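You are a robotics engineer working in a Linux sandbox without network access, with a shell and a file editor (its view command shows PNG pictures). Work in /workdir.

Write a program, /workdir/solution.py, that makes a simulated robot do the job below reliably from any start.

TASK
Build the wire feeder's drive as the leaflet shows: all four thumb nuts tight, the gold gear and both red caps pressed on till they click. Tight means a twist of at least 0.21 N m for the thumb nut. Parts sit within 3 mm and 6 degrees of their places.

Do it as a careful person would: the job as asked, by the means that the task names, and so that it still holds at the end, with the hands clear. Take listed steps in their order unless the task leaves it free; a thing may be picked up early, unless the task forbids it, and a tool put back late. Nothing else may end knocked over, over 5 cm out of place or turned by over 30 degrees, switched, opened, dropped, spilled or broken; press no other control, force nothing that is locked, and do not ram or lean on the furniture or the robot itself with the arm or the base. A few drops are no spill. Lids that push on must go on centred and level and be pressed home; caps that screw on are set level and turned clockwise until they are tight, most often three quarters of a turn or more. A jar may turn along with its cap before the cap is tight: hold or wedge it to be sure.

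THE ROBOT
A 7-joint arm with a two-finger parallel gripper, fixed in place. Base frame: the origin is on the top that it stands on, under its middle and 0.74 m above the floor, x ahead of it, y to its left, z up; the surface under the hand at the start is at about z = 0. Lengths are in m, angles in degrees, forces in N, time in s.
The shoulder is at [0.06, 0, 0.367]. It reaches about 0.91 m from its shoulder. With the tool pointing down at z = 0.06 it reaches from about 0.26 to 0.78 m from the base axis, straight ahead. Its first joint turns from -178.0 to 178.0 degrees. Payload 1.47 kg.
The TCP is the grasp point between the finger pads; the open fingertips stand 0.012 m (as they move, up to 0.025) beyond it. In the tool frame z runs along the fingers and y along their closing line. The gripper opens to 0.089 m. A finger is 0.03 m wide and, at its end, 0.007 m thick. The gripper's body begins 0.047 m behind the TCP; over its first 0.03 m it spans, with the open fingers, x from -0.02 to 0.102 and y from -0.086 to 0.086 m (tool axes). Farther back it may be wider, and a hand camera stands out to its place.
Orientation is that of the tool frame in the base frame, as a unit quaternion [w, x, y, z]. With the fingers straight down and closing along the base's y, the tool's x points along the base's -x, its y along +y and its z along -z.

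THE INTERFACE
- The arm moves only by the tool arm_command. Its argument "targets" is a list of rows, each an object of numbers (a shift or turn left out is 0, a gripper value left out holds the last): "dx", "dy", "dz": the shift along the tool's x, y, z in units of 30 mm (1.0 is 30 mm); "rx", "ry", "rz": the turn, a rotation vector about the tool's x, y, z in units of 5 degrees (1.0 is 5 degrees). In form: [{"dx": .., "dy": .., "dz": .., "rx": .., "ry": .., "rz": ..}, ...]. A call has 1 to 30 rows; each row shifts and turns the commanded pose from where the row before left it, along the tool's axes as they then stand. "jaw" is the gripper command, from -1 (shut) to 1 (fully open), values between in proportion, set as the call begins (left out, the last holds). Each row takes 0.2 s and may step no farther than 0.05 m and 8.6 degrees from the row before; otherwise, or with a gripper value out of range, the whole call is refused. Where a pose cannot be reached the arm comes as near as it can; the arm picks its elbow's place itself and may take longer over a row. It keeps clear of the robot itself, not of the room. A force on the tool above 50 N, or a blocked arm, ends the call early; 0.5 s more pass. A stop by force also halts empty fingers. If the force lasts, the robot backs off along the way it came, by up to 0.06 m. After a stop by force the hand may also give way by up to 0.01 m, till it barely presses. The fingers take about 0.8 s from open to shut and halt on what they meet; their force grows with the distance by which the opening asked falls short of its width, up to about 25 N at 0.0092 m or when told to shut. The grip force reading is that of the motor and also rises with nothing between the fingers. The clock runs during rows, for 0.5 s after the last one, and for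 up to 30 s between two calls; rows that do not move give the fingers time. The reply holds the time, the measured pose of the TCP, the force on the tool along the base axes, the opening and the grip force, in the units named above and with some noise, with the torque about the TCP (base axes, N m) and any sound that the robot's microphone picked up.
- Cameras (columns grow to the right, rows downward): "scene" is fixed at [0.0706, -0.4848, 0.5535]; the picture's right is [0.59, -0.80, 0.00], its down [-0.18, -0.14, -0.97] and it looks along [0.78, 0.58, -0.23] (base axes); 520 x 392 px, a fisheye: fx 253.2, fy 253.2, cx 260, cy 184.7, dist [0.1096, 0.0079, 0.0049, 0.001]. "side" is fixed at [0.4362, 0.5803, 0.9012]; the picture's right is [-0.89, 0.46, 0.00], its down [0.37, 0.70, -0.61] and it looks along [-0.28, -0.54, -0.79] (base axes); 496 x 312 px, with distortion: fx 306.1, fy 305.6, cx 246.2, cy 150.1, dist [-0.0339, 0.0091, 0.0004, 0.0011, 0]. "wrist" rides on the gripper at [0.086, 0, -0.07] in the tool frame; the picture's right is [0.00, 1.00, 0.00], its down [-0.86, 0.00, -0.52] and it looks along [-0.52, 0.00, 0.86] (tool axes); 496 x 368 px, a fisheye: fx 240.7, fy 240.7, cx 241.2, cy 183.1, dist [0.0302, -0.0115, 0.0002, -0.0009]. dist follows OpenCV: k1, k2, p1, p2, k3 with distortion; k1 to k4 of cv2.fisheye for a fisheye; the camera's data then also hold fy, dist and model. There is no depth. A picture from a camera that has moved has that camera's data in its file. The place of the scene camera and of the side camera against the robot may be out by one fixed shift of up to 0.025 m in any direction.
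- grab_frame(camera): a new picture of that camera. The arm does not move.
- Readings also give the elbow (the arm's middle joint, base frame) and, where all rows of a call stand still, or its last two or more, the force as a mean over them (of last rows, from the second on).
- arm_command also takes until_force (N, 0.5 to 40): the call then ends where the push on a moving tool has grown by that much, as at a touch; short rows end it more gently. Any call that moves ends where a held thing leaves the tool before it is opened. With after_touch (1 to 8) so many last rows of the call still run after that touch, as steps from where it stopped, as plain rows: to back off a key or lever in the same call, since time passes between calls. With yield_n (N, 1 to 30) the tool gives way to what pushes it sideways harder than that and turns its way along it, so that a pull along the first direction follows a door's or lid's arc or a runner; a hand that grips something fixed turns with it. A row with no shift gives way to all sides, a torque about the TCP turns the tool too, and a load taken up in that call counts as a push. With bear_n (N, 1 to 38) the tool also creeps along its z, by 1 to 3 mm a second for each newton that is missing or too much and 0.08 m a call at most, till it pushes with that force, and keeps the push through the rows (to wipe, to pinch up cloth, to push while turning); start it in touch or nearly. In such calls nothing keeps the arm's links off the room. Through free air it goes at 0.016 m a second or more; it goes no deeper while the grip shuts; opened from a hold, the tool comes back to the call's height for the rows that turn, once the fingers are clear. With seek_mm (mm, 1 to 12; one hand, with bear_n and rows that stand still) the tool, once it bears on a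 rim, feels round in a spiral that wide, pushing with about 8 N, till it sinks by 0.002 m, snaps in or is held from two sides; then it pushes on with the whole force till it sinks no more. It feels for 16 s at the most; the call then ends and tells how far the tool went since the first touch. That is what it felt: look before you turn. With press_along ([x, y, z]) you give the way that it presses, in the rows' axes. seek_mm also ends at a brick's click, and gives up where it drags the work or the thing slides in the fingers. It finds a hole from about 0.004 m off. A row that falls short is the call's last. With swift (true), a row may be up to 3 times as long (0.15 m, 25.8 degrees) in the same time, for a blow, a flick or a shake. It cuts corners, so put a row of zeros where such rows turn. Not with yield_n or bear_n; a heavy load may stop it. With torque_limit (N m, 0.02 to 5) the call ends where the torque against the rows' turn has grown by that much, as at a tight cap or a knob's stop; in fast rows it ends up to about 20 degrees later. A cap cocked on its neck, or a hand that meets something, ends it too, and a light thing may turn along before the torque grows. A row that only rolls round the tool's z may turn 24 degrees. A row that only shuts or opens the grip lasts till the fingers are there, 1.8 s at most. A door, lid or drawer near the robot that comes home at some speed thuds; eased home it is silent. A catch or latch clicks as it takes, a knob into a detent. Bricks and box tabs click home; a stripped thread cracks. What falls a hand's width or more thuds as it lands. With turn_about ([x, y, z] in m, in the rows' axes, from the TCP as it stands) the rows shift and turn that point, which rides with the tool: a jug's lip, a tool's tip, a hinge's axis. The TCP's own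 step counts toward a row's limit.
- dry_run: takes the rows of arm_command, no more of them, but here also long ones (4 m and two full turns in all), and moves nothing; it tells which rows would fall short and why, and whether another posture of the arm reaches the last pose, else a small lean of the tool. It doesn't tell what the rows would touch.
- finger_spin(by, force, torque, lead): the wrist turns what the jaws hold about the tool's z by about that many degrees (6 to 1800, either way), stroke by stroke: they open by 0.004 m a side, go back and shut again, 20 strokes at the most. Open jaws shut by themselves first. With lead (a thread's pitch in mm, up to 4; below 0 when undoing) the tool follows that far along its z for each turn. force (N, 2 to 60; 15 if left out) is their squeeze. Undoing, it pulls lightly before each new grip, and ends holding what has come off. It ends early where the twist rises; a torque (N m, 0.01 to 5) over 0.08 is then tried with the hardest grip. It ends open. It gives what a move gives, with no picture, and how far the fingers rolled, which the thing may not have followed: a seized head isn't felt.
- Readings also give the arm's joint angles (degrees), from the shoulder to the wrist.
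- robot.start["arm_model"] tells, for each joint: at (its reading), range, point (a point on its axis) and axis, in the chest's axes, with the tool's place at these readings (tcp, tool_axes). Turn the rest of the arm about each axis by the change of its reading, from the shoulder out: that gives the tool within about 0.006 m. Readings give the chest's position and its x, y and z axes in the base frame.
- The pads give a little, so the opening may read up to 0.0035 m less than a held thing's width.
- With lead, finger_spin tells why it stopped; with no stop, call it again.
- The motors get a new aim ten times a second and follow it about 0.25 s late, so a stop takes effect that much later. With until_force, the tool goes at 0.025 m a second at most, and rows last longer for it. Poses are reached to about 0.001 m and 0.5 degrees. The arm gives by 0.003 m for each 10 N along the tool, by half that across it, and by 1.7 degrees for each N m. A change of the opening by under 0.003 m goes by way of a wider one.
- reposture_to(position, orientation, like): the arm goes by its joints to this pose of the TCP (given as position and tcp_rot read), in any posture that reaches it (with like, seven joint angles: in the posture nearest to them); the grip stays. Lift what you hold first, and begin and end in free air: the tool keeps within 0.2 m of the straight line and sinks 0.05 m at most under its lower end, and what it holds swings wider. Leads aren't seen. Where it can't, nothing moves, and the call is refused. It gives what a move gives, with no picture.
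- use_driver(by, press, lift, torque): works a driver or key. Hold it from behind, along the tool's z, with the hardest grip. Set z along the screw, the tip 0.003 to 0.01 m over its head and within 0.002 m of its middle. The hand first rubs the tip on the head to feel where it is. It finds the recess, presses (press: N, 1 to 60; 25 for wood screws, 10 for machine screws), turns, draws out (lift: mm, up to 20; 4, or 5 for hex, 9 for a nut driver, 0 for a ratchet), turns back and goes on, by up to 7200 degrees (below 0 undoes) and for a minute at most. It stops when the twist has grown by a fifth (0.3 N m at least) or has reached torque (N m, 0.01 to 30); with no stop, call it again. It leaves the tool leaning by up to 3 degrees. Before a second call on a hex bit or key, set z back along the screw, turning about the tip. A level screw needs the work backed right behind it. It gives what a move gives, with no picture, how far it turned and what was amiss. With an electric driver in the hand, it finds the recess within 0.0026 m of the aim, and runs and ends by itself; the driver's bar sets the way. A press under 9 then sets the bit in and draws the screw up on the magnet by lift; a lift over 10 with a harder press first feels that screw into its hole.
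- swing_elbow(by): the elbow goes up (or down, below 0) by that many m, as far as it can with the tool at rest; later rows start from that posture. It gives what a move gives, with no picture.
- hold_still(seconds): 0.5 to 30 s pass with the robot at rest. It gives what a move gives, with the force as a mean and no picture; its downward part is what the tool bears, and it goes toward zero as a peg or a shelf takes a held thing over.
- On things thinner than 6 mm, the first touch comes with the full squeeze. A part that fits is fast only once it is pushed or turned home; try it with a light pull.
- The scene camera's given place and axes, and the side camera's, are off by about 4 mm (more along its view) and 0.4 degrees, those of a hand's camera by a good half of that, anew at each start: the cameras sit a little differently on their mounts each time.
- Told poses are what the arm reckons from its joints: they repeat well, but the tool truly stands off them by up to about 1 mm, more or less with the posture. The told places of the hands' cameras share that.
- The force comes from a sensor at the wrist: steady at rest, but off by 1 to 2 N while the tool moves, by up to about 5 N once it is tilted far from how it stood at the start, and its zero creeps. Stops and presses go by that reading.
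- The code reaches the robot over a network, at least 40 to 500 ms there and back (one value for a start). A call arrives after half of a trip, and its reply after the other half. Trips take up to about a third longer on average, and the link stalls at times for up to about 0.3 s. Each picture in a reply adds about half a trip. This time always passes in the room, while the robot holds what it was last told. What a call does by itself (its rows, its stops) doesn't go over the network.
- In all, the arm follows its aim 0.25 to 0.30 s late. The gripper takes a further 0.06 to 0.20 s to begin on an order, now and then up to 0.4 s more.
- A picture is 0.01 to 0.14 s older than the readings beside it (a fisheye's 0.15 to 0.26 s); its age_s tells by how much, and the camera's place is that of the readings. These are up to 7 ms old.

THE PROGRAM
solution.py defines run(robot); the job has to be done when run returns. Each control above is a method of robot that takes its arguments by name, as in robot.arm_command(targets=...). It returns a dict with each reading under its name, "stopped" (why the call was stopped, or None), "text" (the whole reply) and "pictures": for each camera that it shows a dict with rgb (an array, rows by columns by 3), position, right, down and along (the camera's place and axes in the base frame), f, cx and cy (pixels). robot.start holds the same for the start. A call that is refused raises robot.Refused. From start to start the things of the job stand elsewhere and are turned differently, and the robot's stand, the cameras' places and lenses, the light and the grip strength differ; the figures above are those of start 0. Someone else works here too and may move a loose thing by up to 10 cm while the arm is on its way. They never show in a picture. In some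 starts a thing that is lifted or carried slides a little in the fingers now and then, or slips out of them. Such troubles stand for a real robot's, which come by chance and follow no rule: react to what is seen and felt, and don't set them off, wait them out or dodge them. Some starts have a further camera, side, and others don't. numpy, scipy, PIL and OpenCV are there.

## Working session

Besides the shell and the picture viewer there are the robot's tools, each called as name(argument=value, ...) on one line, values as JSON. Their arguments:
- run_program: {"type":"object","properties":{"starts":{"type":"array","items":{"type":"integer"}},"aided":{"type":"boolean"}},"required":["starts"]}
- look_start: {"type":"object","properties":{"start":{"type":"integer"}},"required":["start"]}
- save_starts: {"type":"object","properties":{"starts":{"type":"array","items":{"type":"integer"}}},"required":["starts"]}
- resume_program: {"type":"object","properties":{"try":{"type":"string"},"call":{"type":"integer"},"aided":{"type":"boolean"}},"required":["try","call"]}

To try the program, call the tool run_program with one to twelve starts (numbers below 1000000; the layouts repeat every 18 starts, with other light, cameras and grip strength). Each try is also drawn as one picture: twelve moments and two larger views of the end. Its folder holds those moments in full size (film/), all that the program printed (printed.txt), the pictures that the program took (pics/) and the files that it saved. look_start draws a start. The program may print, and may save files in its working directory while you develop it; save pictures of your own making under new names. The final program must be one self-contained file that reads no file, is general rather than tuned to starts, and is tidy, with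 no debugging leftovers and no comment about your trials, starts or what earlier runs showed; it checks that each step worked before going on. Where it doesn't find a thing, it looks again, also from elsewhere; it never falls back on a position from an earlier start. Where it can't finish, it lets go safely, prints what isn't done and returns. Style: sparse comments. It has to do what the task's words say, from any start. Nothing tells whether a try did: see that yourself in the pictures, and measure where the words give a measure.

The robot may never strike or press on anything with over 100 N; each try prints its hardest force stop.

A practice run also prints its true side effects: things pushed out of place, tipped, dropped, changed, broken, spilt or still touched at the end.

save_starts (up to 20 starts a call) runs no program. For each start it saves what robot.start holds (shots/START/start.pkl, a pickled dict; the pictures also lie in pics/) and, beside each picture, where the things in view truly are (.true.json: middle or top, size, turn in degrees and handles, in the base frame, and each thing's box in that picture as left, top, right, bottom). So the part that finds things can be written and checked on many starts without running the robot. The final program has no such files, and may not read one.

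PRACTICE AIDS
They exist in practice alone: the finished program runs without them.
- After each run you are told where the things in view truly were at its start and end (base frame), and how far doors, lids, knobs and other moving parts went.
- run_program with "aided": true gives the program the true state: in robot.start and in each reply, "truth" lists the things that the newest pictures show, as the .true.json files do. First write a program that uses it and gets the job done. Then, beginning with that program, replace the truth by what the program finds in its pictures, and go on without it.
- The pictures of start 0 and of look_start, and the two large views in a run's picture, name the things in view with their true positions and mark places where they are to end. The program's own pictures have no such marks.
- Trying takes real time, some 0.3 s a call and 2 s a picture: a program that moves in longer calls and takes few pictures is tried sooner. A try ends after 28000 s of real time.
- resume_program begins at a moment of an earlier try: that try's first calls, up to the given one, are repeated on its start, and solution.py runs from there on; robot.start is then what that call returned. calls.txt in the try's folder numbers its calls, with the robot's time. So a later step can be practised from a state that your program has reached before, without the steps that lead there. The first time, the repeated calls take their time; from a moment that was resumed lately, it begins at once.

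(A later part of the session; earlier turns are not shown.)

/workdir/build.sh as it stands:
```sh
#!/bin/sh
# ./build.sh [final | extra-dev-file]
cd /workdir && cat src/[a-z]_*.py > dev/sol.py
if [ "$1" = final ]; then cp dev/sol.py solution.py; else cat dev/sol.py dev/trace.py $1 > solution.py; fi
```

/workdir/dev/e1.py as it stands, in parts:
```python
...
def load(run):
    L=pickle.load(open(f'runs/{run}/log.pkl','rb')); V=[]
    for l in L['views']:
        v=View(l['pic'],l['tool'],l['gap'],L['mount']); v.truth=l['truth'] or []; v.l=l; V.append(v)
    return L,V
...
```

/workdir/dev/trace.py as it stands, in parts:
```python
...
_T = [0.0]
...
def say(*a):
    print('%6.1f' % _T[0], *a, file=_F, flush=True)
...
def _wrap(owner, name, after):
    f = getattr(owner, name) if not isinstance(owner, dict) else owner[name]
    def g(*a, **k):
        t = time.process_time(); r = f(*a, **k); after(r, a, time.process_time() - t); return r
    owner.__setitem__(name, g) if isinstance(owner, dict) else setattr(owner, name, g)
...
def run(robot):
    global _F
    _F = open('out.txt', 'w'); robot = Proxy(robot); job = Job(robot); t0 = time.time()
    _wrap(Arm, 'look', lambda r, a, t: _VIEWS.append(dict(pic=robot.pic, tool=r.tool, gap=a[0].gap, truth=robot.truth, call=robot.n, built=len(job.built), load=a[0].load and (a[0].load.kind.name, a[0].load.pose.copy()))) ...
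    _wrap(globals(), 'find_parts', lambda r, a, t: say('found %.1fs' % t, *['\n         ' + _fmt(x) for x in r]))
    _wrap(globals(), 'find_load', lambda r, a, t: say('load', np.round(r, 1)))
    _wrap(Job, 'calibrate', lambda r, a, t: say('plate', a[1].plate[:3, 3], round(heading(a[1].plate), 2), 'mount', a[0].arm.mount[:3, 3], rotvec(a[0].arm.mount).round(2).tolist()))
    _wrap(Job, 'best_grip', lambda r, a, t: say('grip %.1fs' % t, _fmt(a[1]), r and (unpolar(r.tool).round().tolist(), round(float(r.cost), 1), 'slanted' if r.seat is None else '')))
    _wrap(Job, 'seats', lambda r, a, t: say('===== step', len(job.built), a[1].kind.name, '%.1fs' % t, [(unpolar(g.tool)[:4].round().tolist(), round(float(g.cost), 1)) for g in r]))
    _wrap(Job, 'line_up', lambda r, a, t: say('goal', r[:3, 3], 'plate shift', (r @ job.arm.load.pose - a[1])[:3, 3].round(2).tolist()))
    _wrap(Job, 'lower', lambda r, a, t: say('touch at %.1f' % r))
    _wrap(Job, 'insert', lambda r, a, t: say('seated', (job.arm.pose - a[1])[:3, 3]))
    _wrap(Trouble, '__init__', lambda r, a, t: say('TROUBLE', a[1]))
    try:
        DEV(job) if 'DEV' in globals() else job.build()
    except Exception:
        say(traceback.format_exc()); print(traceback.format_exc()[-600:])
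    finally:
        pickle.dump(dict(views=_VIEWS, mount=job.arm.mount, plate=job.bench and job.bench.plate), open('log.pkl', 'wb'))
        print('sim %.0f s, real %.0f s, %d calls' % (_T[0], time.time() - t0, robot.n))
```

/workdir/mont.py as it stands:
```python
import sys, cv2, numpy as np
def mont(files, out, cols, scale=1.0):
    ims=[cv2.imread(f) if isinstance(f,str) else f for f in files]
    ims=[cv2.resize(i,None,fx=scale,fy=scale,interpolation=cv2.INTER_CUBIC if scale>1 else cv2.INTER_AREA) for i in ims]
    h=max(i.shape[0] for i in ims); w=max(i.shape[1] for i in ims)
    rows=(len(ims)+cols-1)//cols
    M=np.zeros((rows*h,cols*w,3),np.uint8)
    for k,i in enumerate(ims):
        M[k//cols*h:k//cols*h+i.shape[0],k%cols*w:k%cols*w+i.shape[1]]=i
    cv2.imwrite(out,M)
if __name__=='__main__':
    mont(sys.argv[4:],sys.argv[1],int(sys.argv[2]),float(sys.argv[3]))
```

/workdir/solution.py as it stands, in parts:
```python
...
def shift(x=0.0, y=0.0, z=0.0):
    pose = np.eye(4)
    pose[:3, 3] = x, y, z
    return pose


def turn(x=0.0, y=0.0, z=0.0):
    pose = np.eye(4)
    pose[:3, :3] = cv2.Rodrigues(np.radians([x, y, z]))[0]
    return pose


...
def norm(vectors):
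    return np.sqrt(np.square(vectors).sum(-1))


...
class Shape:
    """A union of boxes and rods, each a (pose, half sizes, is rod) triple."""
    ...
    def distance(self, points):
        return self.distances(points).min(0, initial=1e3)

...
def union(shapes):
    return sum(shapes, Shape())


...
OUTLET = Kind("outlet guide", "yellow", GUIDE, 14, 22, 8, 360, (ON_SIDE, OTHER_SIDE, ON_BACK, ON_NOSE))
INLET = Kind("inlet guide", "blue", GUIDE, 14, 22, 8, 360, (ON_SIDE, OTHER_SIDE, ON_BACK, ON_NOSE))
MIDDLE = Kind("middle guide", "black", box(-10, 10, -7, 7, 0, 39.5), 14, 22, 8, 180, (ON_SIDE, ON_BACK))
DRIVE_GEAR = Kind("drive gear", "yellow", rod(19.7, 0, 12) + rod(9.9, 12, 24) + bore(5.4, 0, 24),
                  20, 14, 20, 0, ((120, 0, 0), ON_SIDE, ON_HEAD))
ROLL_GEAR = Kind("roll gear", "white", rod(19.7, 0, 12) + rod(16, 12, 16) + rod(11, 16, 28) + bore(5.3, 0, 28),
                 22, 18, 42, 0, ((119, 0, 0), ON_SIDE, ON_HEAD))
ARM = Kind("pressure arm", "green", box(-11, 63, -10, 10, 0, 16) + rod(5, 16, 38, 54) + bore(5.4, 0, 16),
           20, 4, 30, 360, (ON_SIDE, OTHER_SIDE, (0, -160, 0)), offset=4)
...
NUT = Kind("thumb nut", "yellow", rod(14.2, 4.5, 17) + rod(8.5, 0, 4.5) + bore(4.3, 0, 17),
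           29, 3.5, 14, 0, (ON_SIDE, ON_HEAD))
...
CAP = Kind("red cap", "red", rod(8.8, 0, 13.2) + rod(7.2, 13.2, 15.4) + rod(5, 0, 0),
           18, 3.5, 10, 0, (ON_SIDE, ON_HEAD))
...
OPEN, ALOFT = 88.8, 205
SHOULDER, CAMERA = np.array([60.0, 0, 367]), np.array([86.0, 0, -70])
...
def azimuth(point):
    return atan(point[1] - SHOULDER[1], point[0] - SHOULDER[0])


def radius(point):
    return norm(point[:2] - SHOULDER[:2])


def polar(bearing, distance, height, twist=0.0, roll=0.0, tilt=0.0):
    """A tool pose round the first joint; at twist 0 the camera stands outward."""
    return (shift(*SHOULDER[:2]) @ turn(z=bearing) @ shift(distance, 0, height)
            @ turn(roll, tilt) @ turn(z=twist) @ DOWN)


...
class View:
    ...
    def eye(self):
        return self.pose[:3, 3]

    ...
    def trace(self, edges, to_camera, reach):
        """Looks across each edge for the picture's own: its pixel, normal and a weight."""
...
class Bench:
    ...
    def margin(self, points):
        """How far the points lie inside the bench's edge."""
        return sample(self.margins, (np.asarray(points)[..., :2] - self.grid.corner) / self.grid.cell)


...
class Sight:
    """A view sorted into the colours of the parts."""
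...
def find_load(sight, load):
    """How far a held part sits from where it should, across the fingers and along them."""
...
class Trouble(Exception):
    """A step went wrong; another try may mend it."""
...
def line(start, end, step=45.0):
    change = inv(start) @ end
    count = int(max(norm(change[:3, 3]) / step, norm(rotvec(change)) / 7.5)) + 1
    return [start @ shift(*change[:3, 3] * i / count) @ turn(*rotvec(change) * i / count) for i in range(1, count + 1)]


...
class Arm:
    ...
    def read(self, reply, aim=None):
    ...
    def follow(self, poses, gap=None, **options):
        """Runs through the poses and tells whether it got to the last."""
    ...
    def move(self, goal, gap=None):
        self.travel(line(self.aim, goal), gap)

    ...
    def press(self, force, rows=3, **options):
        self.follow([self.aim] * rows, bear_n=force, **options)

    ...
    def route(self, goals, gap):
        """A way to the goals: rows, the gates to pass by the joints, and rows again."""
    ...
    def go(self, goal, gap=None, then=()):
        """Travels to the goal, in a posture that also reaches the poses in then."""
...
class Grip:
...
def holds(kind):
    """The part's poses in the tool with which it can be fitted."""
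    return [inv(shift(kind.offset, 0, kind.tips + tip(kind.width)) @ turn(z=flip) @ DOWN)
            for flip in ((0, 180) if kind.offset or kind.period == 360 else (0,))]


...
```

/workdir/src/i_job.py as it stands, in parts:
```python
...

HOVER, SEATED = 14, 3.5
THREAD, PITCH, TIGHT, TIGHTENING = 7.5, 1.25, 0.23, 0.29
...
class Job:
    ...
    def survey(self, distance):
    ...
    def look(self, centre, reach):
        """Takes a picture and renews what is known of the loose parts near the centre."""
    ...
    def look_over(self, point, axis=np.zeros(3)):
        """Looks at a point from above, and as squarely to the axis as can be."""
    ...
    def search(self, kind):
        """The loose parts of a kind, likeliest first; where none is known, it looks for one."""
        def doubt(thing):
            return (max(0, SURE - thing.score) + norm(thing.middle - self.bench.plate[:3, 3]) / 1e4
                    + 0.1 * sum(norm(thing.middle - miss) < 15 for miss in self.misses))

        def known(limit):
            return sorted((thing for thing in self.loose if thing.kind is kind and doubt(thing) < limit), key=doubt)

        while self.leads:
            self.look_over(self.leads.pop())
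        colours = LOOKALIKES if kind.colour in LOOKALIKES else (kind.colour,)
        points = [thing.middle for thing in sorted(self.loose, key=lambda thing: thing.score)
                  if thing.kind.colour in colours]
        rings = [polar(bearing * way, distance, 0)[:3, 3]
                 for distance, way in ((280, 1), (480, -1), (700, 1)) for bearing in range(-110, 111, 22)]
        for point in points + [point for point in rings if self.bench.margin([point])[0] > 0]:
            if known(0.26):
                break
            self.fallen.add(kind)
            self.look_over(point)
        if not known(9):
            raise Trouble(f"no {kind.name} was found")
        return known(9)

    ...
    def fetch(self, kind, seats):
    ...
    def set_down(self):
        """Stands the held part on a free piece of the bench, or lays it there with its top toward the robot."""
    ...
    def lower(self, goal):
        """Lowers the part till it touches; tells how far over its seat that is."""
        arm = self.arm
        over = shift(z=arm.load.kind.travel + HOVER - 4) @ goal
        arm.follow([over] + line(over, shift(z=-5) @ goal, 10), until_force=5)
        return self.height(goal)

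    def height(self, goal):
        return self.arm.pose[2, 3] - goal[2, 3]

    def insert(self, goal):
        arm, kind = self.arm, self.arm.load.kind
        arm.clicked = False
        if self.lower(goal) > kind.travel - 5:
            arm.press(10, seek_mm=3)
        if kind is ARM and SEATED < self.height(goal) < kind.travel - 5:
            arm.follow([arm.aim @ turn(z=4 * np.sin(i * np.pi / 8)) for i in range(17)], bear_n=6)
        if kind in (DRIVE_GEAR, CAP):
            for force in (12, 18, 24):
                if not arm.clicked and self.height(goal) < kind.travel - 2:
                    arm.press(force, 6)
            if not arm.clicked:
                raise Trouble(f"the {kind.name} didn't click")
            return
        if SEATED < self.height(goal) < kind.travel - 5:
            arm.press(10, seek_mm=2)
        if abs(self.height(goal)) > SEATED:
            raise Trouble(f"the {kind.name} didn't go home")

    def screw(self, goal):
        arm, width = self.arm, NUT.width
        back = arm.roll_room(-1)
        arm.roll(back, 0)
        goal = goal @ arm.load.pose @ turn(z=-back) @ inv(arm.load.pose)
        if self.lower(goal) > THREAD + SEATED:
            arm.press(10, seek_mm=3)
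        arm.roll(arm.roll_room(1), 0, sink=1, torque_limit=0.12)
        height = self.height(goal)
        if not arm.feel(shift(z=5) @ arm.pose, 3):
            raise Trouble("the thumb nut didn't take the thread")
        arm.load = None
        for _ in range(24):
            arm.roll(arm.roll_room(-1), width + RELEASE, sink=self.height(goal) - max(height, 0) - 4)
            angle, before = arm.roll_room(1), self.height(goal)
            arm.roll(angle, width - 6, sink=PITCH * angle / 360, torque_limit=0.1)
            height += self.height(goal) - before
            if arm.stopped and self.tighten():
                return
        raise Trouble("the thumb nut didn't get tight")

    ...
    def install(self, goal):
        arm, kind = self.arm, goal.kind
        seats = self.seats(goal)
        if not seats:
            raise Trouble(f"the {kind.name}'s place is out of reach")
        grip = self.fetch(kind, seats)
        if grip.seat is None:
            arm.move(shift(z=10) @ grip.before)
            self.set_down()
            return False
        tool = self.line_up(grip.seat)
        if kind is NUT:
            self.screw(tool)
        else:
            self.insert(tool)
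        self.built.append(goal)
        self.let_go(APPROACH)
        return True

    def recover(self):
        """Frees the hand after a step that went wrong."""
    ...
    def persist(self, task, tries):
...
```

```bash
cd /workdir; ls dev runs | head -150; cat dev/o.sh; cat dev/t2.py; cat dev/mock.py
```

```text
dev:
bench.pkl
c10.py
c11.py
c4.py
c5.py
c6.py
c7.py
c8.py
c9.py
cal5.pkl
e1.py
e2.py
e3.py
e4.py
e5.py
e6.py
e7.py
fit.py
kin.py
m1.py
m2.py
mock.py
o.sh
r1.py
r2.py
r3.py
r4.py
r5.py
rf.py
rg.py
sol.py
src_v1
src_v2
t1.py
t2.py
t3.py
t4.py
tl.py
trace.py
v1.py
v2.py
v3.py
v4.py
x_arm.py
x_base.py

runs:
002_start0
003_start0
004_start0
005_start0
006_start0
006_start1
006_start2
006_start3
006_start4
006_start5
007_start10
007_start11
007_start12
007_start13
007_start14
007_start15
007_start16
007_start17
007_start6
007_start7
007_start8
007_start9
008_start5
010_start5
011_start5
012_start5
013_start2
013_start6
014_start2
015_start2
015_start6
016_start2
016_start6
017_start20
017_start31
018_start19
018_start21
019_start19
019_start21
020_start54
020_start57
020_start58
020_start59
020_start62
020_start63
020_start68
020_start69
021_start5
021_start6
022_start59
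#!/bin/sh
# o.sh run from to : compact log
grep -v REFUSED runs/$1/out.txt | awk -v a=$2 -v b=$3 '/^ *[0-9]+\.[0-9] /{t=$1} t>=a && t<=b' | grep -v "^         \| found \| pic " | sed 's/F \[\([^]]*\)\] Tz [-0-9.]* /F[\1] /; s/the force on the tool changed by as much a/touch/; s/  */ /g; s/, /,/g' | cut -c1-190
def DEV(job):
    arm = job.arm; job.survey(400); rng = np.random.default_rng(int(arm.robot.start['position'][0] * 1e4))
    for kind in KINDS + (CAP, ROLL_GEAR, ARM, NUT):
        try:
            cands = [t for t in job.loose if t.kind is kind and 270 < radius(t.middle) < 690 and t.score < 0.99]
            if not cands: continue
            keep = job.loose; job.leads = []; job.search = lambda k: cands[:1]
            job.fetch(kind, [Grip(None, h, kind.width, 0, np.eye(4)) for h in holds(kind)])
            spots = job.bench.spots
            free = np.minimum((job.standing + union(t.shape for t in job.loose)).distance(spots + (0, 0, 10)), job.bench.margin(spots))
            r = norm(spots[:, :2] - SHOULDER[:2]); spot = spots[np.argmax(free - 9 * np.maximum(0, abs(r - 450) - 130))]
            tilt = rng.choice([-25, -45]); z = rng.uniform(90, 150)
            arm.go(polar(azimuth(spot), radius(spot), z, rng.choice([0, 45, 90]), 0, tilt))
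            arm.load = None; arm.grip(OPEN); arm.follow([arm.aim] * 3)
            say('DROP', kind.name, spot, z, tilt)
            for twist, h in ((0, 200), (-60, 95)):
                arm.go(polar(azimuth(spot), max(270, radius(spot)), h, twist)); arm.look()
                T = [t for t in arm.robot.truth if t['name'] == kind.name.replace('red', 'roll') and norm(1000 * np.array(t['centre']) - spot) < 120]
                if T: spot = 1000 * np.array(min(T, key=lambda t: norm(1000 * np.array(t['centre']) - spot))['centre'])
            job.loose.append(Thing(kind, shift(*spot[:2]) @ kind.resting(np.eye(4))))
            job.look = lambda c, r: cands and [t for t in job.loose if norm(t.middle - c) < 5]
        except job.troubles as e:
            arm.load = None
from tl import *
import sol,traceback
from multiprocessing import Pool
np.set_printoptions(precision=0)
B=pickle.load(open('dev/bench.pkl','rb'))
class Robot:
    class Refused(Exception): pass
    def __init__(s):
        s.aim=polar(0,400,300); s.q=track([0,-5,0,115,0,70,0],[s.aim])[-1]; s.gap=88.8; s.t=0; s.w=0; s.rep=0; s.start=s.reply()
    def reply(s):
        x,y,z,w=Rotation.from_matrix(s.aim[:3,:3]).as_quat()
        return {'position':s.aim[:3,3]/1000,'tcp_rot':[w,x,y,z],'joint angles':s.q,'finger_gap':s.gap/1000,'wrist_torque':[0,0,0],'force':[0,0,0],'stopped':None,'text':''}
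    def arm_command(s,targets,jaw=None,**k):
        assert 1<=len(targets)<=30
        if jaw is not None: s.gap=max((jaw+1)*44.4,s.w)
        for r in targets:
            d=np.array([r['dx'],r['dy'],r['dz']])*30; a=np.array([r['rx'],r['ry'],r['rz']])*5
            assert norm(d)<50 and norm(a)<(8.6 if d.any() or a[:2].any() else 24),r
            s.aim=s.aim@shift(*d)@turn(*a); L=sol.LIMITS; sol.LIMITS=L+[-7,5]; p=track(s.q,[s.aim]); sol.LIMITS=L; s.t+=0.2
            if p is None: raise Exception(f'cannot follow {unpolar(s.aim)} {s.q}')
            s.q=p[-1]
        s.t+=0.7; return s.reply()
    def reposture_to(s,position,orientation,like):
        P=np.array([chain(q)[0][:3,3] for q in np.linspace(s.q,like,15)])
        sink=min(P[0,2],P[-1,2])-P[:,2].min(); dev=norm(P-np.linspace(P[0],P[-1],15)).max()
        if sink>36 or dev>190: s.log.append(f'   reposture sink {sink:.0f} dev {dev:.0f} {s.q} {np.array(like)}')
        s.q=np.array(like); s.aim=chain(s.q)[0]; s.t+=4; s.rep+=1; return s.reply()
def one(n):
    cv2.setNumThreads(1)
    r=Robot(); job=Job(r); arm=job.arm; b=job.bench=B[n][0]; log=r.log=[]
    T=alltruth(n); job.loose=T+[t for t in (Thing(NAME[a],p,s) for a,p,s in B[n][1]) if t.score>.5 and min(norm(t.middle-o.middle) for o in T)>25]
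    arm.obstacles=STAND+b.tall; arm.ground=box(-999,999,-999,999,-99,40)+box(-115,115,-82,126,-99,45).at(b.plate)
    job.look=lambda c,reach:[t for t in job.loose if norm(t.middle-c)<reach]
    bg=job.best_grip
    def best_grip(t,seats):
        g=bg(t,seats); r.w=g.width if g else 0
        if not g or g.seat is None: log.append(f'   {t.kind.name} r={radius(t.middle):.0f} {t.middle} '+(f'slanted {unpolar(g.tool)}' if g else 'NO GRIP'))
        return g
    job.best_grip=best_grip; go=arm.go
    def go2(goal,gap=None,then=()):
        if time.process_time()-t0>40: raise Exception("cpu")
        try: go(goal,gap,then)
        except Trouble: pickle.dump((arm.aim,arm.joints,arm.gap,arm.load and (arm.load.kind.name,arm.load.pose),goal,then),open(f"/tmp/fail{n}.pkl","wb")); log.append(f'   go {unpolar(arm.aim)} {arm.joints} -> {unpolar(goal)} load {arm.load and arm.load.kind.name} room {room([arm.aim],arm.gap,arm.obstacles,arm.load):.0f} {room([goal],max(gap or 0,arm.gap),arm.obstacles,arm.load):.0f}'); raise
    arm.go=go2
    def line_up(seat):
        goal=seat@inv(arm.load.pose); arm.go(shift(z=arm.load.kind.travel+HOVER)@goal,then=[goal]); 
        if 0: log.append(f'{arm.load.kind.name} {unpolar(goal)[:4]} {arm.joints} room {room([goal],arm.width+7,job.standing):.1f} yaw {heading(inv(b.plate)@goal):.0f} t={r.t:.0f}')
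        return goal
    lg=job.let_go
    def let_go(d):
        if arm.pose[2,3]<70 and job.leads:
            P=arm.pose@arm.load.pose; k=arm.load.kind; job.loose.append(Thing(k,shift(*apply(P,k.middle)[:2])@k.resting(turn(*rotvec(P))),1,.1))
        lg(d)
    job.let_go=let_go
    job.line_up=line_up; job.insert=arm.move; S=[]
    def screw(g): arm.move(g); S.append(arm.roll_room(1)-arm.roll_room(-1)); arm.roll(arm.roll_room(1),0); arm.roll(-90,0)
    job.screw=screw; sol.print=lambda *a:log.append('   '+' '.join(a)); t0=time.process_time()
    try:
        for kind,place in STEPS:
            if not any(t.kind is kind for t in job.loose): log.append('   (none known) '+kind.name); job.built.append(Thing(kind,b.plate@place)); continue
            if not job.persist(lambda _:job.install(Thing(kind,b.plate@place)),3): log.append('   FAILED '+kind.name); job.built.append(Thing(kind,b.plate@place)); arm.load=None
    except Exception: log.append(traceback.format_exc()[-100:])
    return '\n'.join([f'layout {n} sim {r.t:.0f} cpu {time.process_time()-t0:.0f} repostures {r.rep} strokes {S}']+list(dict.fromkeys(log)))
with Pool(2) as p:
    for o in p.imap(one,[int(a) for a in sys.argv[1:]] or range(18)): print(o,flush=True)
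```

View /workdir/start0/pics/000_side.png

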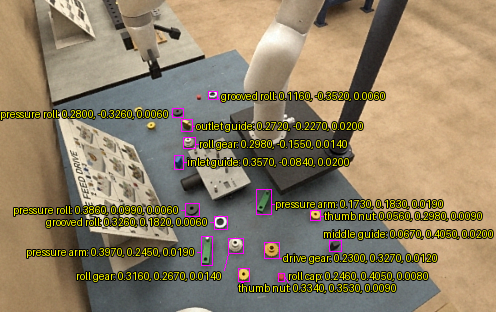

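```bash
cd /workdir && for r in 016_start6 020_start69 020_start59 020_start68 022_start59 019_start19 017_start20 017_start31; do echo "== $r"; awk '/===== step/{p=($0 ~ /pressure arm/)} p' runs/$r/out.txt | grep -A6 "touch at" | grep -v "pic\|found\|^         " | sed 's/Tz [-0-9.]* //; s/the force on the tool changed by as much a/touch/; s/  */ /g; s/, /,/g' | cut -c1-130 | head -16; done
```

```text
== 016_start6
 276.7 touch at 15.4
 280.7 #163 arm 17 rz0 {'bear_n': 6} [491.5 141.5 91.1] F [-0.1,-0.7,4.1] gap 20.1/27.9 [-26,32,42,130,-41,32,24] 
 285.7 #164 arm 3 rz0 {'bear_n': 10,'seek_mm': 2} [490.1 142. 75.4] F [0.0,-0.4,0.6] gap 20.1/28.0 [-23,33,38,129,-43,30,25] row 3
 285.7 seated [-0.8 0.5 -0.5]
 286.9 #165 arm 1 rz0 {'jaw': -0.41} [490.2 142. 75.3] F [0.4,-0.2,-0.3] gap 25.5/0.1 [-23,34,38,129,-43,30,25] 
 287.9 #166 arm 2 rz0 [489.5 141.8 125.2] F [1.1,-0.4,-0.1] gap 25.5/0.0 [-30,26,46,131,-34,35,19] 
 287.9 ===== step 7 pressure arm 0.0s [([5.0,316.0,75.0,62.0],-9.4),([5.0,316.0,75.0,-118.0],-8.8)]
--
 343.7 touch at -0.2
 343.7 seated [ 0.2 0.6 -0.2]
 344.9 #198 arm 1 rz0 {'jaw': -0.41} [376.1 28.9 74.5] F [0.5,-0.3,-0.6] gap 25.5/0.0 [-25,12,24,158,-26,11,137] 
 345.9 #199 arm 2 rz0 [376.4 29. 125.3] F [0.7,-0.2,-0.3] gap 25.5/0.1 [-33,-2,39,160,4,21,115] 
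== 020_start69
 353.0 touch at -0.9
 353.0 seated [ 0.1 -0.5 -0.9]
 354.2 #176 arm 1 rz0 {'jaw': -0.41} [306.3 295.8 74.6] F [-0.1,0.2,0.8] gap 25.5/0.1 [28,19,18,145,-20,18,88] 
 355.4 #177 arm 2 rz0 [305.6 295.1 124.1] F [0.6,0.0,0.6] gap 25.5/0.1 [23,9,26,147,-10,25,80] 
 355.4 ===== step 7 pressure arm 0.0s [([36.0,502.0,75.0,165.0],-8.3),([36.0,502.0,75.0,-15.0],-9.9)]
 355.4 grip 1.2s pressure arm [713.3 412.8 19. ] yaw -43 lean 0 sc 0.68+0.01 ([30.0,781.0,46.0,7.0,3.0,-30.0],4.7,'slanted')
 360.1 #178 arm 13 rz-60 {'jaw': -0.5} [715.2 378.2 90.7] F [0.1,-0.1,0.5] gap 21.5/0.0 [14,63,20,76,-34,16,12] 
--
 397.8 touch at 15.1
 402.0 #199 arm 17 rz0 {'bear_n': 6} [467.4 297. 90.2] F [-0.7,-2.1,5.7] gap 20.0/27.8 [8,34,28,119,-27,34,33] 
 410.0 #200 arm 3 rz0 {'bear_n': 10,'seek_mm': 2} [466. 295.5 74.8] F [0.6,-0.2,1.6] gap 20.0/28.5 [9,35,26,120,-28,30,34] row 3: 
 410.0 seated [-0.3 -1.6 -0.6]
 411.2 #201 arm 1 rz0 {'jaw': -0.41} [466. 295.7 74.7] F [0.4,0.3,0.8] gap 25.5/0.1 [9,35,26,120,-28,30,34] 
 412.5 #202 arm 2 rz0 [465.8 294.7 124.9] F [0.4,0.1,0.7] gap 25.5/0.1 [5,28,30,121,-22,36,30] 
== 020_start59
== 020_start68
== 022_start59
== 019_start19
 211.8 touch at -0.3
 211.8 seated [-0.2 0.2 -0.3]
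 213.3 #126 arm 1 rz0 {'jaw': -0.41} [384.4 -36.6 74.7] F [0.0,-0.4,0.4] gap 25.6/0.1 [-6,12,0,157,0,11,150] 
 214.3 #127 arm 2 rz0 [384.2 -36.5 124.4] F [0.3,-0.3,0.0] gap 25.6/0.0 [-6,0,0,158,0,22,150] 
== 017_start20
== 017_start31
```

```bash
cd /workdir && grep -h -B8 -A3 "pressure arm didn't go home" runs/0[12]*/out.txt | sed 's/Tz [-0-9.]* //; s/  */ /g; s/, /,/g' | cut -c1-200; for r in runs/0[12]*; do awk -v r=$r '/===== step/{p=($0 ~ /pressure arm/)} p&&/touch at/{printf "%s ", $4} END{}' $r/out.txt 2>/dev/null; done; echo; cat dev/tl.py
```

```text
 309.3 #218 arm 8 rz-22 [ 199.2 -221.6 119.5] F [-0.1,0.2,-0.5] gap 20.1/28.4 [-22,-12,-42,170,-24,21,-108] 
 310.3 #220 pic 30
 310.3 load [-0.8 0.7]
 310.3 goal [ 199.4 -220.7 75.6] plate shift [-0.28,0.05,-0.48]
 312.7 #221 arm 6 rz-0 {'until_force': 5} [ 199.6 -220.1 91.1] F [-0.2,0.4,-0.8] gap 20.1/27.4 [-11,-2,-48,171,-6,11,-120] row 5: the force on the tool changed by as much a 
 312.7 touch at 15.5
 316.7 #222 arm 17 rz0 {'bear_n': 6} [ 198.9 -220.9 81. ] F [-1.4,-3.1,-1.9] gap 20.1/27.8 [-10,4,-42,170,18,8,-136] 
 320.8 #223 arm 3 rz0 {'bear_n': 10,'seek_mm': 2} [ 198.7 -220.9 71.3] F [0.0,0.3,3.2] gap 20.1/27.8 [-19,8,-29,168,35,6,-148] row 3: the force on the tool passed its limit at 
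 320.8 TROUBLE the pressure arm didn't go home
 322.6 #224 arm 3 rz0 {'until_force': 15} [ 198.4 -220.8 100.7] F [0.0,0.2,-0.5] gap 20.1/27.9 [-8,-7,-57,170,-22,14,-109] 
 327.5 #225 arm 21 rz146 [ 107. -266. 205.1] F [0.1,-0.1,-1.0] gap 20.1/28.2 [-57,-31,-25,165,-18,45,14] 
 328.8 #226 rep 0 rz0 [ 107.3 -265.3 204.8] F [0.2,-0.1,-0.7] gap 20.1/27.9 [-78,-30,-2,166,-1,43,1] 
-0.4 15.1 16.4 15.4 -0.2 -0.3 14.5 15.2 15.5 15.7 -0.9 15.1 
import sys; sys.path[:0]=['/workdir/dev','/workdir']
from sol import *
import pickle,glob,time
from mont import mont
np.set_printoptions(suppress=True,precision=2,linewidth=200)
def toview(l,mount=np.eye(4)):
    T=shift(*1000*l['p']); T[:3,:3]=l['R']
    v=View(l['pic'],T,l.get('gap',88.8),mount); v.truth=l['o'].get('truth',[]); v.tag=l['tag']; return v
def survey(s):
    return [toview(l) for l in pickle.load(open(glob.glob(f'/workdir/runs/00[67]_start{s}/log.pkl')[0],'rb'))]
def draw(view,items,scale=2,screen=Shape()):
    im=cv2.resize(np.ascontiguousarray(view.rgb[...,::-1]),None,fx=scale,fy=scale,interpolation=cv2.INTER_CUBIC)
    for shape,pose,col in items:
        E=view.outline(shape,pose,screen,2.5) if pose is not None else shape.edges(2,view.eye)
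        for u,v in view.project(apply(pose if pose is not None else np.eye(4),E[:,:3])):
            u,v=int((u+.5)*scale),int((v+.5)*scale)
            if 0<=u<im.shape[1] and 0<=v<im.shape[0]: im[v,u]=col; im[v,max(u-1,0)]=col
    return im
NAME={k.name:k for k in KINDS}; NAME['roll cap']=CAP
def truething(t):
    k=NAME[t['name']]; R=turn(z=t['yaw']+(180 if k is OUTLET else 0))
    return Thing(k,shift(*np.array(t['centre'][:2])*1000,t['foot_top_z'][0]*1000)@k.resting(R))
def alltruth(s):
    import json
    T=[]
    for v in survey(s): T+=v.truth
    for g in glob.glob(f'/workdir/shots/{s}/pics/*.true.json'):
        j=json.load(open(g)); T+=j if isinstance(j,list) else j['things']
    out=[]
    for t in T:
        t=truething(t)
        if all(norm(t.middle-o.middle)>10 for o in out): out.append(t)
    return out
def yawof(t): return atan(t.pose[1,0],t.pose[0,0])
def compare(F,T,centre=None,reach=1e9):
    msg=[];E=[];S=[]
    for t in T:
        if centre is not None and norm(t.middle[:2]-centre[:2])>reach: continue
        f=min(F,key=lambda f:norm(f.middle-t.middle),default=None)
        if f is None or norm(f.middle-t.middle)>20: msg.append(f'MISS {t.kind.name} {t.middle[:2].round()}'); continue
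        E.append(norm(f.middle-t.middle)); S.append(f.score)
        if f.kind.name!=t.kind.name: msg.append(f'{t.kind.name}->{f.kind.name} {f.score:.2f}')
        elif t.kind.period:
            e=wrap((yawof(f)-yawof(t))*360/t.kind.period)*t.kind.period/360
            if abs(e)>8: msg.append(f'yaw {t.kind.name} {e:.0f} {f.score:.2f}')
    ex=[f'{f.kind.name} {f.score:.2f}' for f in F if min(norm(f.middle-t.middle) for t in T)>20]
    return 'n=%d/%d err max %.1f score min %.2f med %.2f'%(len(F),len(T),max(E,default=0),min(S,default=0),np.median(S or [0])),msg,'extra',ex
def loadrun(run):
    L=pickle.load(open(glob.glob(f'/workdir/runs/{run}/log.pkl')[0],'rb')); V=[]
    for l in L['views']:
        v=View(l['pic'],l['tool'],l['gap'],L['mount']); v.truth=l['truth'] or []; v.l=l; V.append(v)
    return L,V
def crop(im,view,point,half=40,out=240,scale=1):
    u,v=view.project(np.array([point],float))[0]*scale; h=half*scale*view.focal[0]/norm(view.eye-point)
    M=np.array([[out/2/h,0,out/2-u*out/2/h],[0,out/2/h,out/2-v*out/2/h]]); 
    if im.ndim==2: im=np.dstack([np.uint8(255*np.clip(im,0,1))]*3)
    return cv2.warpAffine(im,M,(out,out),flags=cv2.INTER_CUBIC)
```

```bash
cd /workdir && python3 - <<'E'
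import re
p='src/i_job.py'; s=open(p).read()
old=s[s.index("    def insert(self, goal):"):s.index("    def screw(self, goal):")]
new='''    def insert(self, goal):
        arm, kind = self.arm, self.arm.load.kind
        self.lower(goal)
        for width in (3, 2, 4):
            if self.height(goal) < SEATED:
                break
            if kind is ARM and self.height(goal) < PINS + 2:
                arm.follow([arm.aim @ turn(z=4 * np.sin(i * np.pi / 8)) for i in range(17)], bear_n=6)
            else:
                arm.press(10, seek_mm=width if self.height(goal) > kind.travel - 5 else 2)
            if self.height(goal) > SEATED:
                arm.follow([shift(z=2) @ arm.pose] + line(arm.pose, shift(z=-5 - self.height(goal)) @ arm.pose, 10),
                           until_force=5)
        if abs(self.height(goal)) > SEATED:
            raise Trouble(f"the {kind.name} didn't go home")

    def snap(self, goal):
        arm, kind = self.arm, self.arm.load.kind
        arm.clicked = False
        if self.lower(goal) > kind.travel - 5:
            arm.press(10, seek_mm=3)
        for force in (12, 18, 24):
            if not arm.clicked and self.height(goal) < kind.travel - 2:
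                arm.press(force, 6)
        if not arm.clicked:
            raise Trouble(f"the {kind.name} didn't click")

'''
s=s.replace(old,new)
s=s.replace('''        if kind is NUT:
            self.screw(tool)
        else:
            self.insert(tool)
''','''        {NUT: self.screw, DRIVE_GEAR: self.snap, CAP: self.snap}.get(kind, self.insert)(tool)
''')
s=s.replace("HOVER, SEATED = 14, 3.5","HOVER, SEATED, PINS = 14, 3.5, 11")
s=s.replace('''            self.look_over(point)
        if not known(9):''','''            self.look_over(point)
        else:
            self.misses = []
        if not known(9):''')
open(p,'w').write(s)
p='dev/trace.py'; s=open(p).read()
s=s.replace("    _wrap(Trouble,","    _wrap(Job, 'snap', lambda r, a, t: say('seated', (job.arm.pose - a[1])[:3, 3]))\n    _wrap(Trouble,")
open(p,'w').write(s)
p='dev/mock.py'; s=open(p).read()
s=s.replace("job.insert=arm.move;","job.insert=job.snap=arm.move;")
open(p,'w').write(s)
E
cat > dev/t5.py <<'E'
def DEV(job):
    arm = job.arm; job.survey(400); seed = int(abs(arm.robot.start['position'][0]) * 1e4); rng = np.random.default_rng(seed)
    kinds = [OUTLET, MIDDLE, DRIVE_GEAR, ARM, NUT, CAP, ROLL_GEAR, INLET]
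    rng.shuffle(kinds)
    for kind in kinds[:6]:
        seats = [Grip(None, h, kind.width, 0, np.eye(4)) for h in holds(kind)]
        def get(_):
            grip = job.fetch(kind, seats)
            arm.move(shift(z=10) @ grip.before)
            if grip.seat is None:
                job.set_down(); return False
            return True
        say('===== stress', kind.name)
        job.search = lambda k: Job.search(job, k)
        if not job.persist(get, 4): continue
        try:
            spots = job.bench.spots
            free = np.minimum((job.standing + union(t.shape for t in job.loose)).distance(spots + (0, 0, 10)), job.bench.margin(spots) - 60)
            r = norm(spots[:, :2] - SHOULDER[:2]); ok = np.flatnonzero((free > 60) & (r > 300) & (r < 620)); spot = spots[rng.choice(ok)]
            for _ in range(20):
                pose = polar(azimuth(spot), radius(spot), rng.uniform(110, 170), rng.choice([0, 45, 90]), 0, rng.choice([-35, -50, -60]))
                if arm.route([pose], arm.gap): break
            arm.go(pose)
            others = [t.middle for t in job.loose if t.kind is kind]
            arm.load = None; arm.grip(OPEN); arm.follow([arm.aim] * 3)
            say('DROP', kind.name, spot); t0 = _T[0]
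            job.fallen.add(kind); job.leads.append(arm.pose[:3, 3])
            def search(k):
                got = [t for t in Job.search(job, k) if all(norm(t.middle - o) > 15 for o in others)]
                if not got: raise Trouble('dev: lost')
                return got
            job.search = search
            good = job.persist(get, 7)
            if good:
                view = arm.look(); find_load(Sight(view, job.bench.tint, Shape()), arm.load)
            say('RESULT', kind.name, good, '%.0f s' % (_T[0] - t0), 'pic', len(_VIEWS) - 1)
            if good: job.set_down()
        except job.troubles as e:
            job.recover()
E
./build.sh dev/t5.py && python3 -c "import ast;ast.parse(open('solution.py').read())"
```

```text
(no output)
```

run_program(starts=[2,6,10,13], aided=true)

```text
start 2: the program ran to its end; ended at 757 s after 416 calls; force stops 0; side effects: none; picture: runs/023_start2/film.png
truly, at the start (base frame, m): inlet guide middle [0.622, 0.155, 0.02], turned -63.0 degrees; middle guide middle [0.515, 0.135, 0.02], turned -131.0 degrees; outlet guide middle [0.313, -0.311, 0.02], turned 11.0 degrees; roll gear middle [0.531, 0.217, 0.014], turned 86.0 degrees; grooved roll middle [0.67, 0.354, 0.006], turned -25.0 degrees; pressure arm middle [0.356, -0.142, 0.019], turned 70.0 degrees; pressure roll middle [0.278, 0.163, 0.006], turned -50.0 degrees; roll gear middle [0.291, -0.39, 0.014], turned 14.0 degrees; grooved roll middle [0.425, -0.163, 0.006], turned -130.0 degrees; pressure arm middle [0.218, -0.122, 0.019], turned -161.0 degrees; pressure roll middle [-0.044, -0.22, 0.006], turned 86.0 degrees; drive gear middle [0.642, 0.254, 0.012], turned -77.0 degrees; roll cap middle [0.555, 0.07, 0.008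], turned 163.0 degrees; thumb nut middle [0.515, 0.041, 0.009], turned -24.0 degrees; thumb nut middle [0.327, 0.222, 0.009], turned 62.0 degrees; roll cap middle [0.083, -0.226, 0.008], turned 36.0 degrees
truly, at the end (base frame, m): 
Trying again: the middle guide isn't where it was.
sim 757 s, real 511 s, 416 calls

start 6: the program ran to its end; ended at 602 s after 370 calls; force stops 4, the hardest at 50 N; side effects: feed knob on the floor; picture: runs/023_start6/film.png
truly, at the start (base frame, m): inlet guide middle [0.564, 0.089, 0.02], turned -48.0 degrees; middle guide middle [0.695, 0.291, 0.02], turned 140.0 degrees; outlet guide middle [0.149, -0.255, 0.02], turned 19.0 degrees; roll gear middle [0.508, 0.282, 0.014], turned -165.0 degrees; grooved roll middle [0.661, 0.349, 0.006], turned 107.0 degrees; pressure arm middle [0.732, 0.415, 0.019], turned -25.0 degrees; pressure roll middle [0.674, 0.143, 0.006], turned -21.0 degrees; roll gear middle [0.443, -0.017, 0.014], turned 2.0 degrees; grooved roll middle [0.553, 0.026, 0.006], turned 9.0 degrees; pressure arm middle [0.208, -0.074, 0.019], turned 16.0 degrees; pressure roll middle [0.347, -0.219, 0.006], turned -18.0 degrees; drive gear middle [0.575, 0.521, 0.012], turned -125.0 degrees; roll cap middle [0.358, 0.304, 0.008], turned 104.0 degrees; thumb nut middle [0.543, 0.232, 0.009], turned 146.0 degrees; thumb nut middle [0.614, 0.213, 0.009], turned -132.0 degrees; roll cap middle [0.224, -0.164, 0.008], turned -140.0 degrees
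truly, at the end (base frame, m): inlet guide middle [0.564, 0.089, 0.02], turned -48.0 degrees; middle guide middle [0.539, 0.408, 0.02], turned -143.0 degrees; outlet guide middle [0.441, 0.42, 0.02], turned -132.0 degrees; roll gear middle [0.468, 0.321, 0.014], turned -166.0 degrees; grooved roll middle [0.665, 0.351, 0.006], turned 108.0 degrees; pressure arm middle [0.561, 0.32, 0.019], turned -148.0 degrees; pressure roll middle [0.674, 0.143, 0.006], turned -21.0 degrees; roll gear middle [0.443, -0.017, 0.014], turned 2.0 degrees; grooved roll middle [0.553, 0.026, 0.006], turned 9.0 degrees; pressure arm middle [0.223, -0.345, 0.019], turned -65.0 degrees; pressure roll middle [0.347, -0.219, 0.006], turned -18.0 degrees; drive gear middle [0.281, 0.301, 0.012], turned 71.0 degrees; roll cap middle [0.288, -0.502, 0.009], turned 49.0 degrees; thumb nut middle [-0.305, 0.232, -0.726], turned -123.0 degrees; thumb nut middle [0.614, 0.213, 0.009], turned -132.0 degrees; roll cap middle [0.224, -0.164, 0.008], turned -140.0 degrees
Trying again: the middle guide slipped out of the fingers.
Trying again: dev: lost.
Trying again: dev: lost.
Trying again: dev: lost.
Trying again: dev: lost.
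Trying again: dev: lost.
Trying again: dev: lost.
Trying again: dev: lost.
Trying again: the arm fell short of its aim.
Trying again: the arm fell short of its aim.
Trying again: the arm fell short of its aim.
Trying again: the arm fell short of its aim.
Trying again: the red cap can't be gripped where it lies.
Trying again: the red cap can't be gripped where it lies.
Trying again: the red cap can't be gripped where it lies.
sim 602 s, real 453 s, 370 calls

start 10: the program ran to its end; ended at 623 s after 358 calls; force stops 0; side effects: none; picture: runs/023_start10/film.png
truly, at the start (base frame, m): inlet guide middle [0.588, 0.108, 0.02], turned -12.0 degrees; middle guide middle [0.525, 0.112, 0.02], turned 103.0 degrees; outlet guide middle [0.014, -0.208, 0.02], turned 38.0 degrees; roll gear middle [0.504, 0.049, 0.014], turned -3.0 degrees; grooved roll middle [0.602, 0.196, 0.006], turned 66.0 degrees; pressure arm middle [0.473, -0.066, 0.019], turned 154.0 degrees; pressure roll middle [0.173, 0.093, 0.006], turned 125.0 degrees; roll gear middle [0.29, -0.292, 0.014], turned -87.0 degrees; grooved roll middle [0.063, -0.448, 0.006], turned 107.0 degrees; pressure arm middle [0.128, -0.152, 0.019], turned -135.0 degrees; pressure roll middle [0.355, -0.193, 0.006], turned 166.0 degrees; drive gear middle [0.508, 0.244, 0.012], turned 44.0 degrees; roll cap middle [0.453, 0.3, 0.008], turned 24.0 degrees; thumb nut middle [0.414, 0.093, 0.009], turned 145.0 degrees; thumb nut middle [0.393, 0.141, 0.009], turned -59.0 degrees; roll cap middle [0.188, -0.386, 0.008], turned 167.0 degrees
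truly, at the end (base frame, m): inlet guide middle [0.588, 0.108, 0.02], turned -12.0 degrees; middle guide middle [0.403, 0.242, 0.02], turned -145.0 degrees; outlet guide middle [-0.12, -0.34, 0.02], turned -118.0 degrees; roll gear middle [0.504, 0.049, 0.014], turned -3.0 degrees; grooved roll middle [0.602, 0.196, 0.006], turned 66.0 degrees; pressure arm middle [0.18, -0.479, 0.019], turned 104.0 degrees; pressure roll middle [0.173, 0.093, 0.006], turned 125.0 degrees; roll gear middle [0.226, -0.582, 0.014], turned -87.0 degrees; grooved roll middle [0.063, -0.448, 0.006], turned 107.0 degrees; pressure arm middle [0.128, -0.152, 0.019], turned -135.0 degrees; pressure roll middle [0.355, -0.193, 0.006], turned 166.0 degrees; drive gear middle [0.508, 0.244, 0.012], turned 44.0 degrees; roll cap middle [0.482, 0.362, 0.008], turned -170.0 degrees; thumb nut middle [-0.04, -0.421, 0.012], turned 31.0 degrees; thumb nut middle [0.393, 0.141, 0.009], turned -59.0 degrees; thumb nut middle [0.096, -0.298, 0.009], turned -72.0 degrees
Trying again: the fingers didn't get the red cap.
Trying again: the fingers didn't get the red cap.
Trying again: the fingers didn't get the red cap.
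Trying again: the fingers didn't get the red cap.
sim 623 s, real 439 s, 358 calls

start 13: the program ran to its end; ended at 587 s after 369 calls; force stops 0; side effects: none; picture: runs/023_start13/film.png
truly, at the start (base frame, m): inlet guide middle [0.509, 0.018, 0.02], turned 41.0 degrees; middle guide middle [0.565, -0.036, 0.02], turned 54.0 degrees; outlet guide middle [0.217, -0.155, 0.02], turned 32.0 degrees; roll gear middle [0.648, 0.324, 0.014], turned -122.0 degrees; grooved roll middle [0.402, 0.167, 0.006], turned -124.0 degrees; pressure arm middle [0.425, 0.311, 0.019], turned 142.0 degrees; pressure roll middle [0.577, 0.056, 0.006], turned -98.0 degrees; roll gear middle [0.335, -0.222, 0.014], turned 43.0 degrees; grooved roll middle [0.015, -0.325, 0.006], turned 159.0 degrees; pressure arm middle [0.288, -0.41, 0.019], turned 135.0 degrees; pressure roll middle [0.39, -0.16, 0.006], turned 151.0 degrees; drive gear middle [0.584, 0.226, 0.012], turned 87.0 degrees; roll cap middle [0.441, -0.069, 0.008], turned 79.0 degrees; thumb nut middle [0.52, 0.131, 0.009], turned 98.0 degrees; thumb nut middle [0.497, -0.08, 0.009], turned 88.0 degrees; roll cap middle [0.274, -0.257, 0.008], turned -156.0 degrees
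truly, at the end (base frame, m): inlet guide middle [0.619, 0.139, 0.02], turned 14.0 degrees; middle guide middle [0.199, -0.34, 0.02], turned -67.0 degrees; outlet guide middle [0.259, -0.541, 0.02], turned -70.0 degrees; roll gear middle [0.343, 0.26, 0.014], turned -72.0 degrees; grooved roll middle [0.402, 0.167, 0.006], turned -124.0 degrees; pressure arm middle [0.425, 0.311, 0.019], turned 142.0 degrees; pressure roll middle [0.577, 0.056, 0.006], turned -98.0 degrees; roll gear middle [0.335, -0.222, 0.014], turned 43.0 degrees; grooved roll middle [0.015, -0.325, 0.006], turned 159.0 degrees; pressure arm middle [0.288, -0.41, 0.019], turned 135.0 degrees; pressure roll middle [0.39, -0.16, 0.006], turned 151.0 degrees; drive gear middle [0.509, 0.398, 0.012], turned -141.0 degrees; roll cap middle [0.441, -0.069, 0.008], turned 79.0 degrees; thumb nut middle [0.52, 0.131, 0.009], turned 98.0 degrees; thumb nut middle [0.542, -0.113, 0.009], turned 88.0 degrees; roll cap middle [0.274, -0.257, 0.008], turned -156.0 degrees
Trying again: the thumb nut isn't where it was.
Trying again: the outlet guide slipped out of the fingers.
Trying again: the roll gear slipped out of the fingers.
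sim 587 s, real 429 s, 369 calls
```

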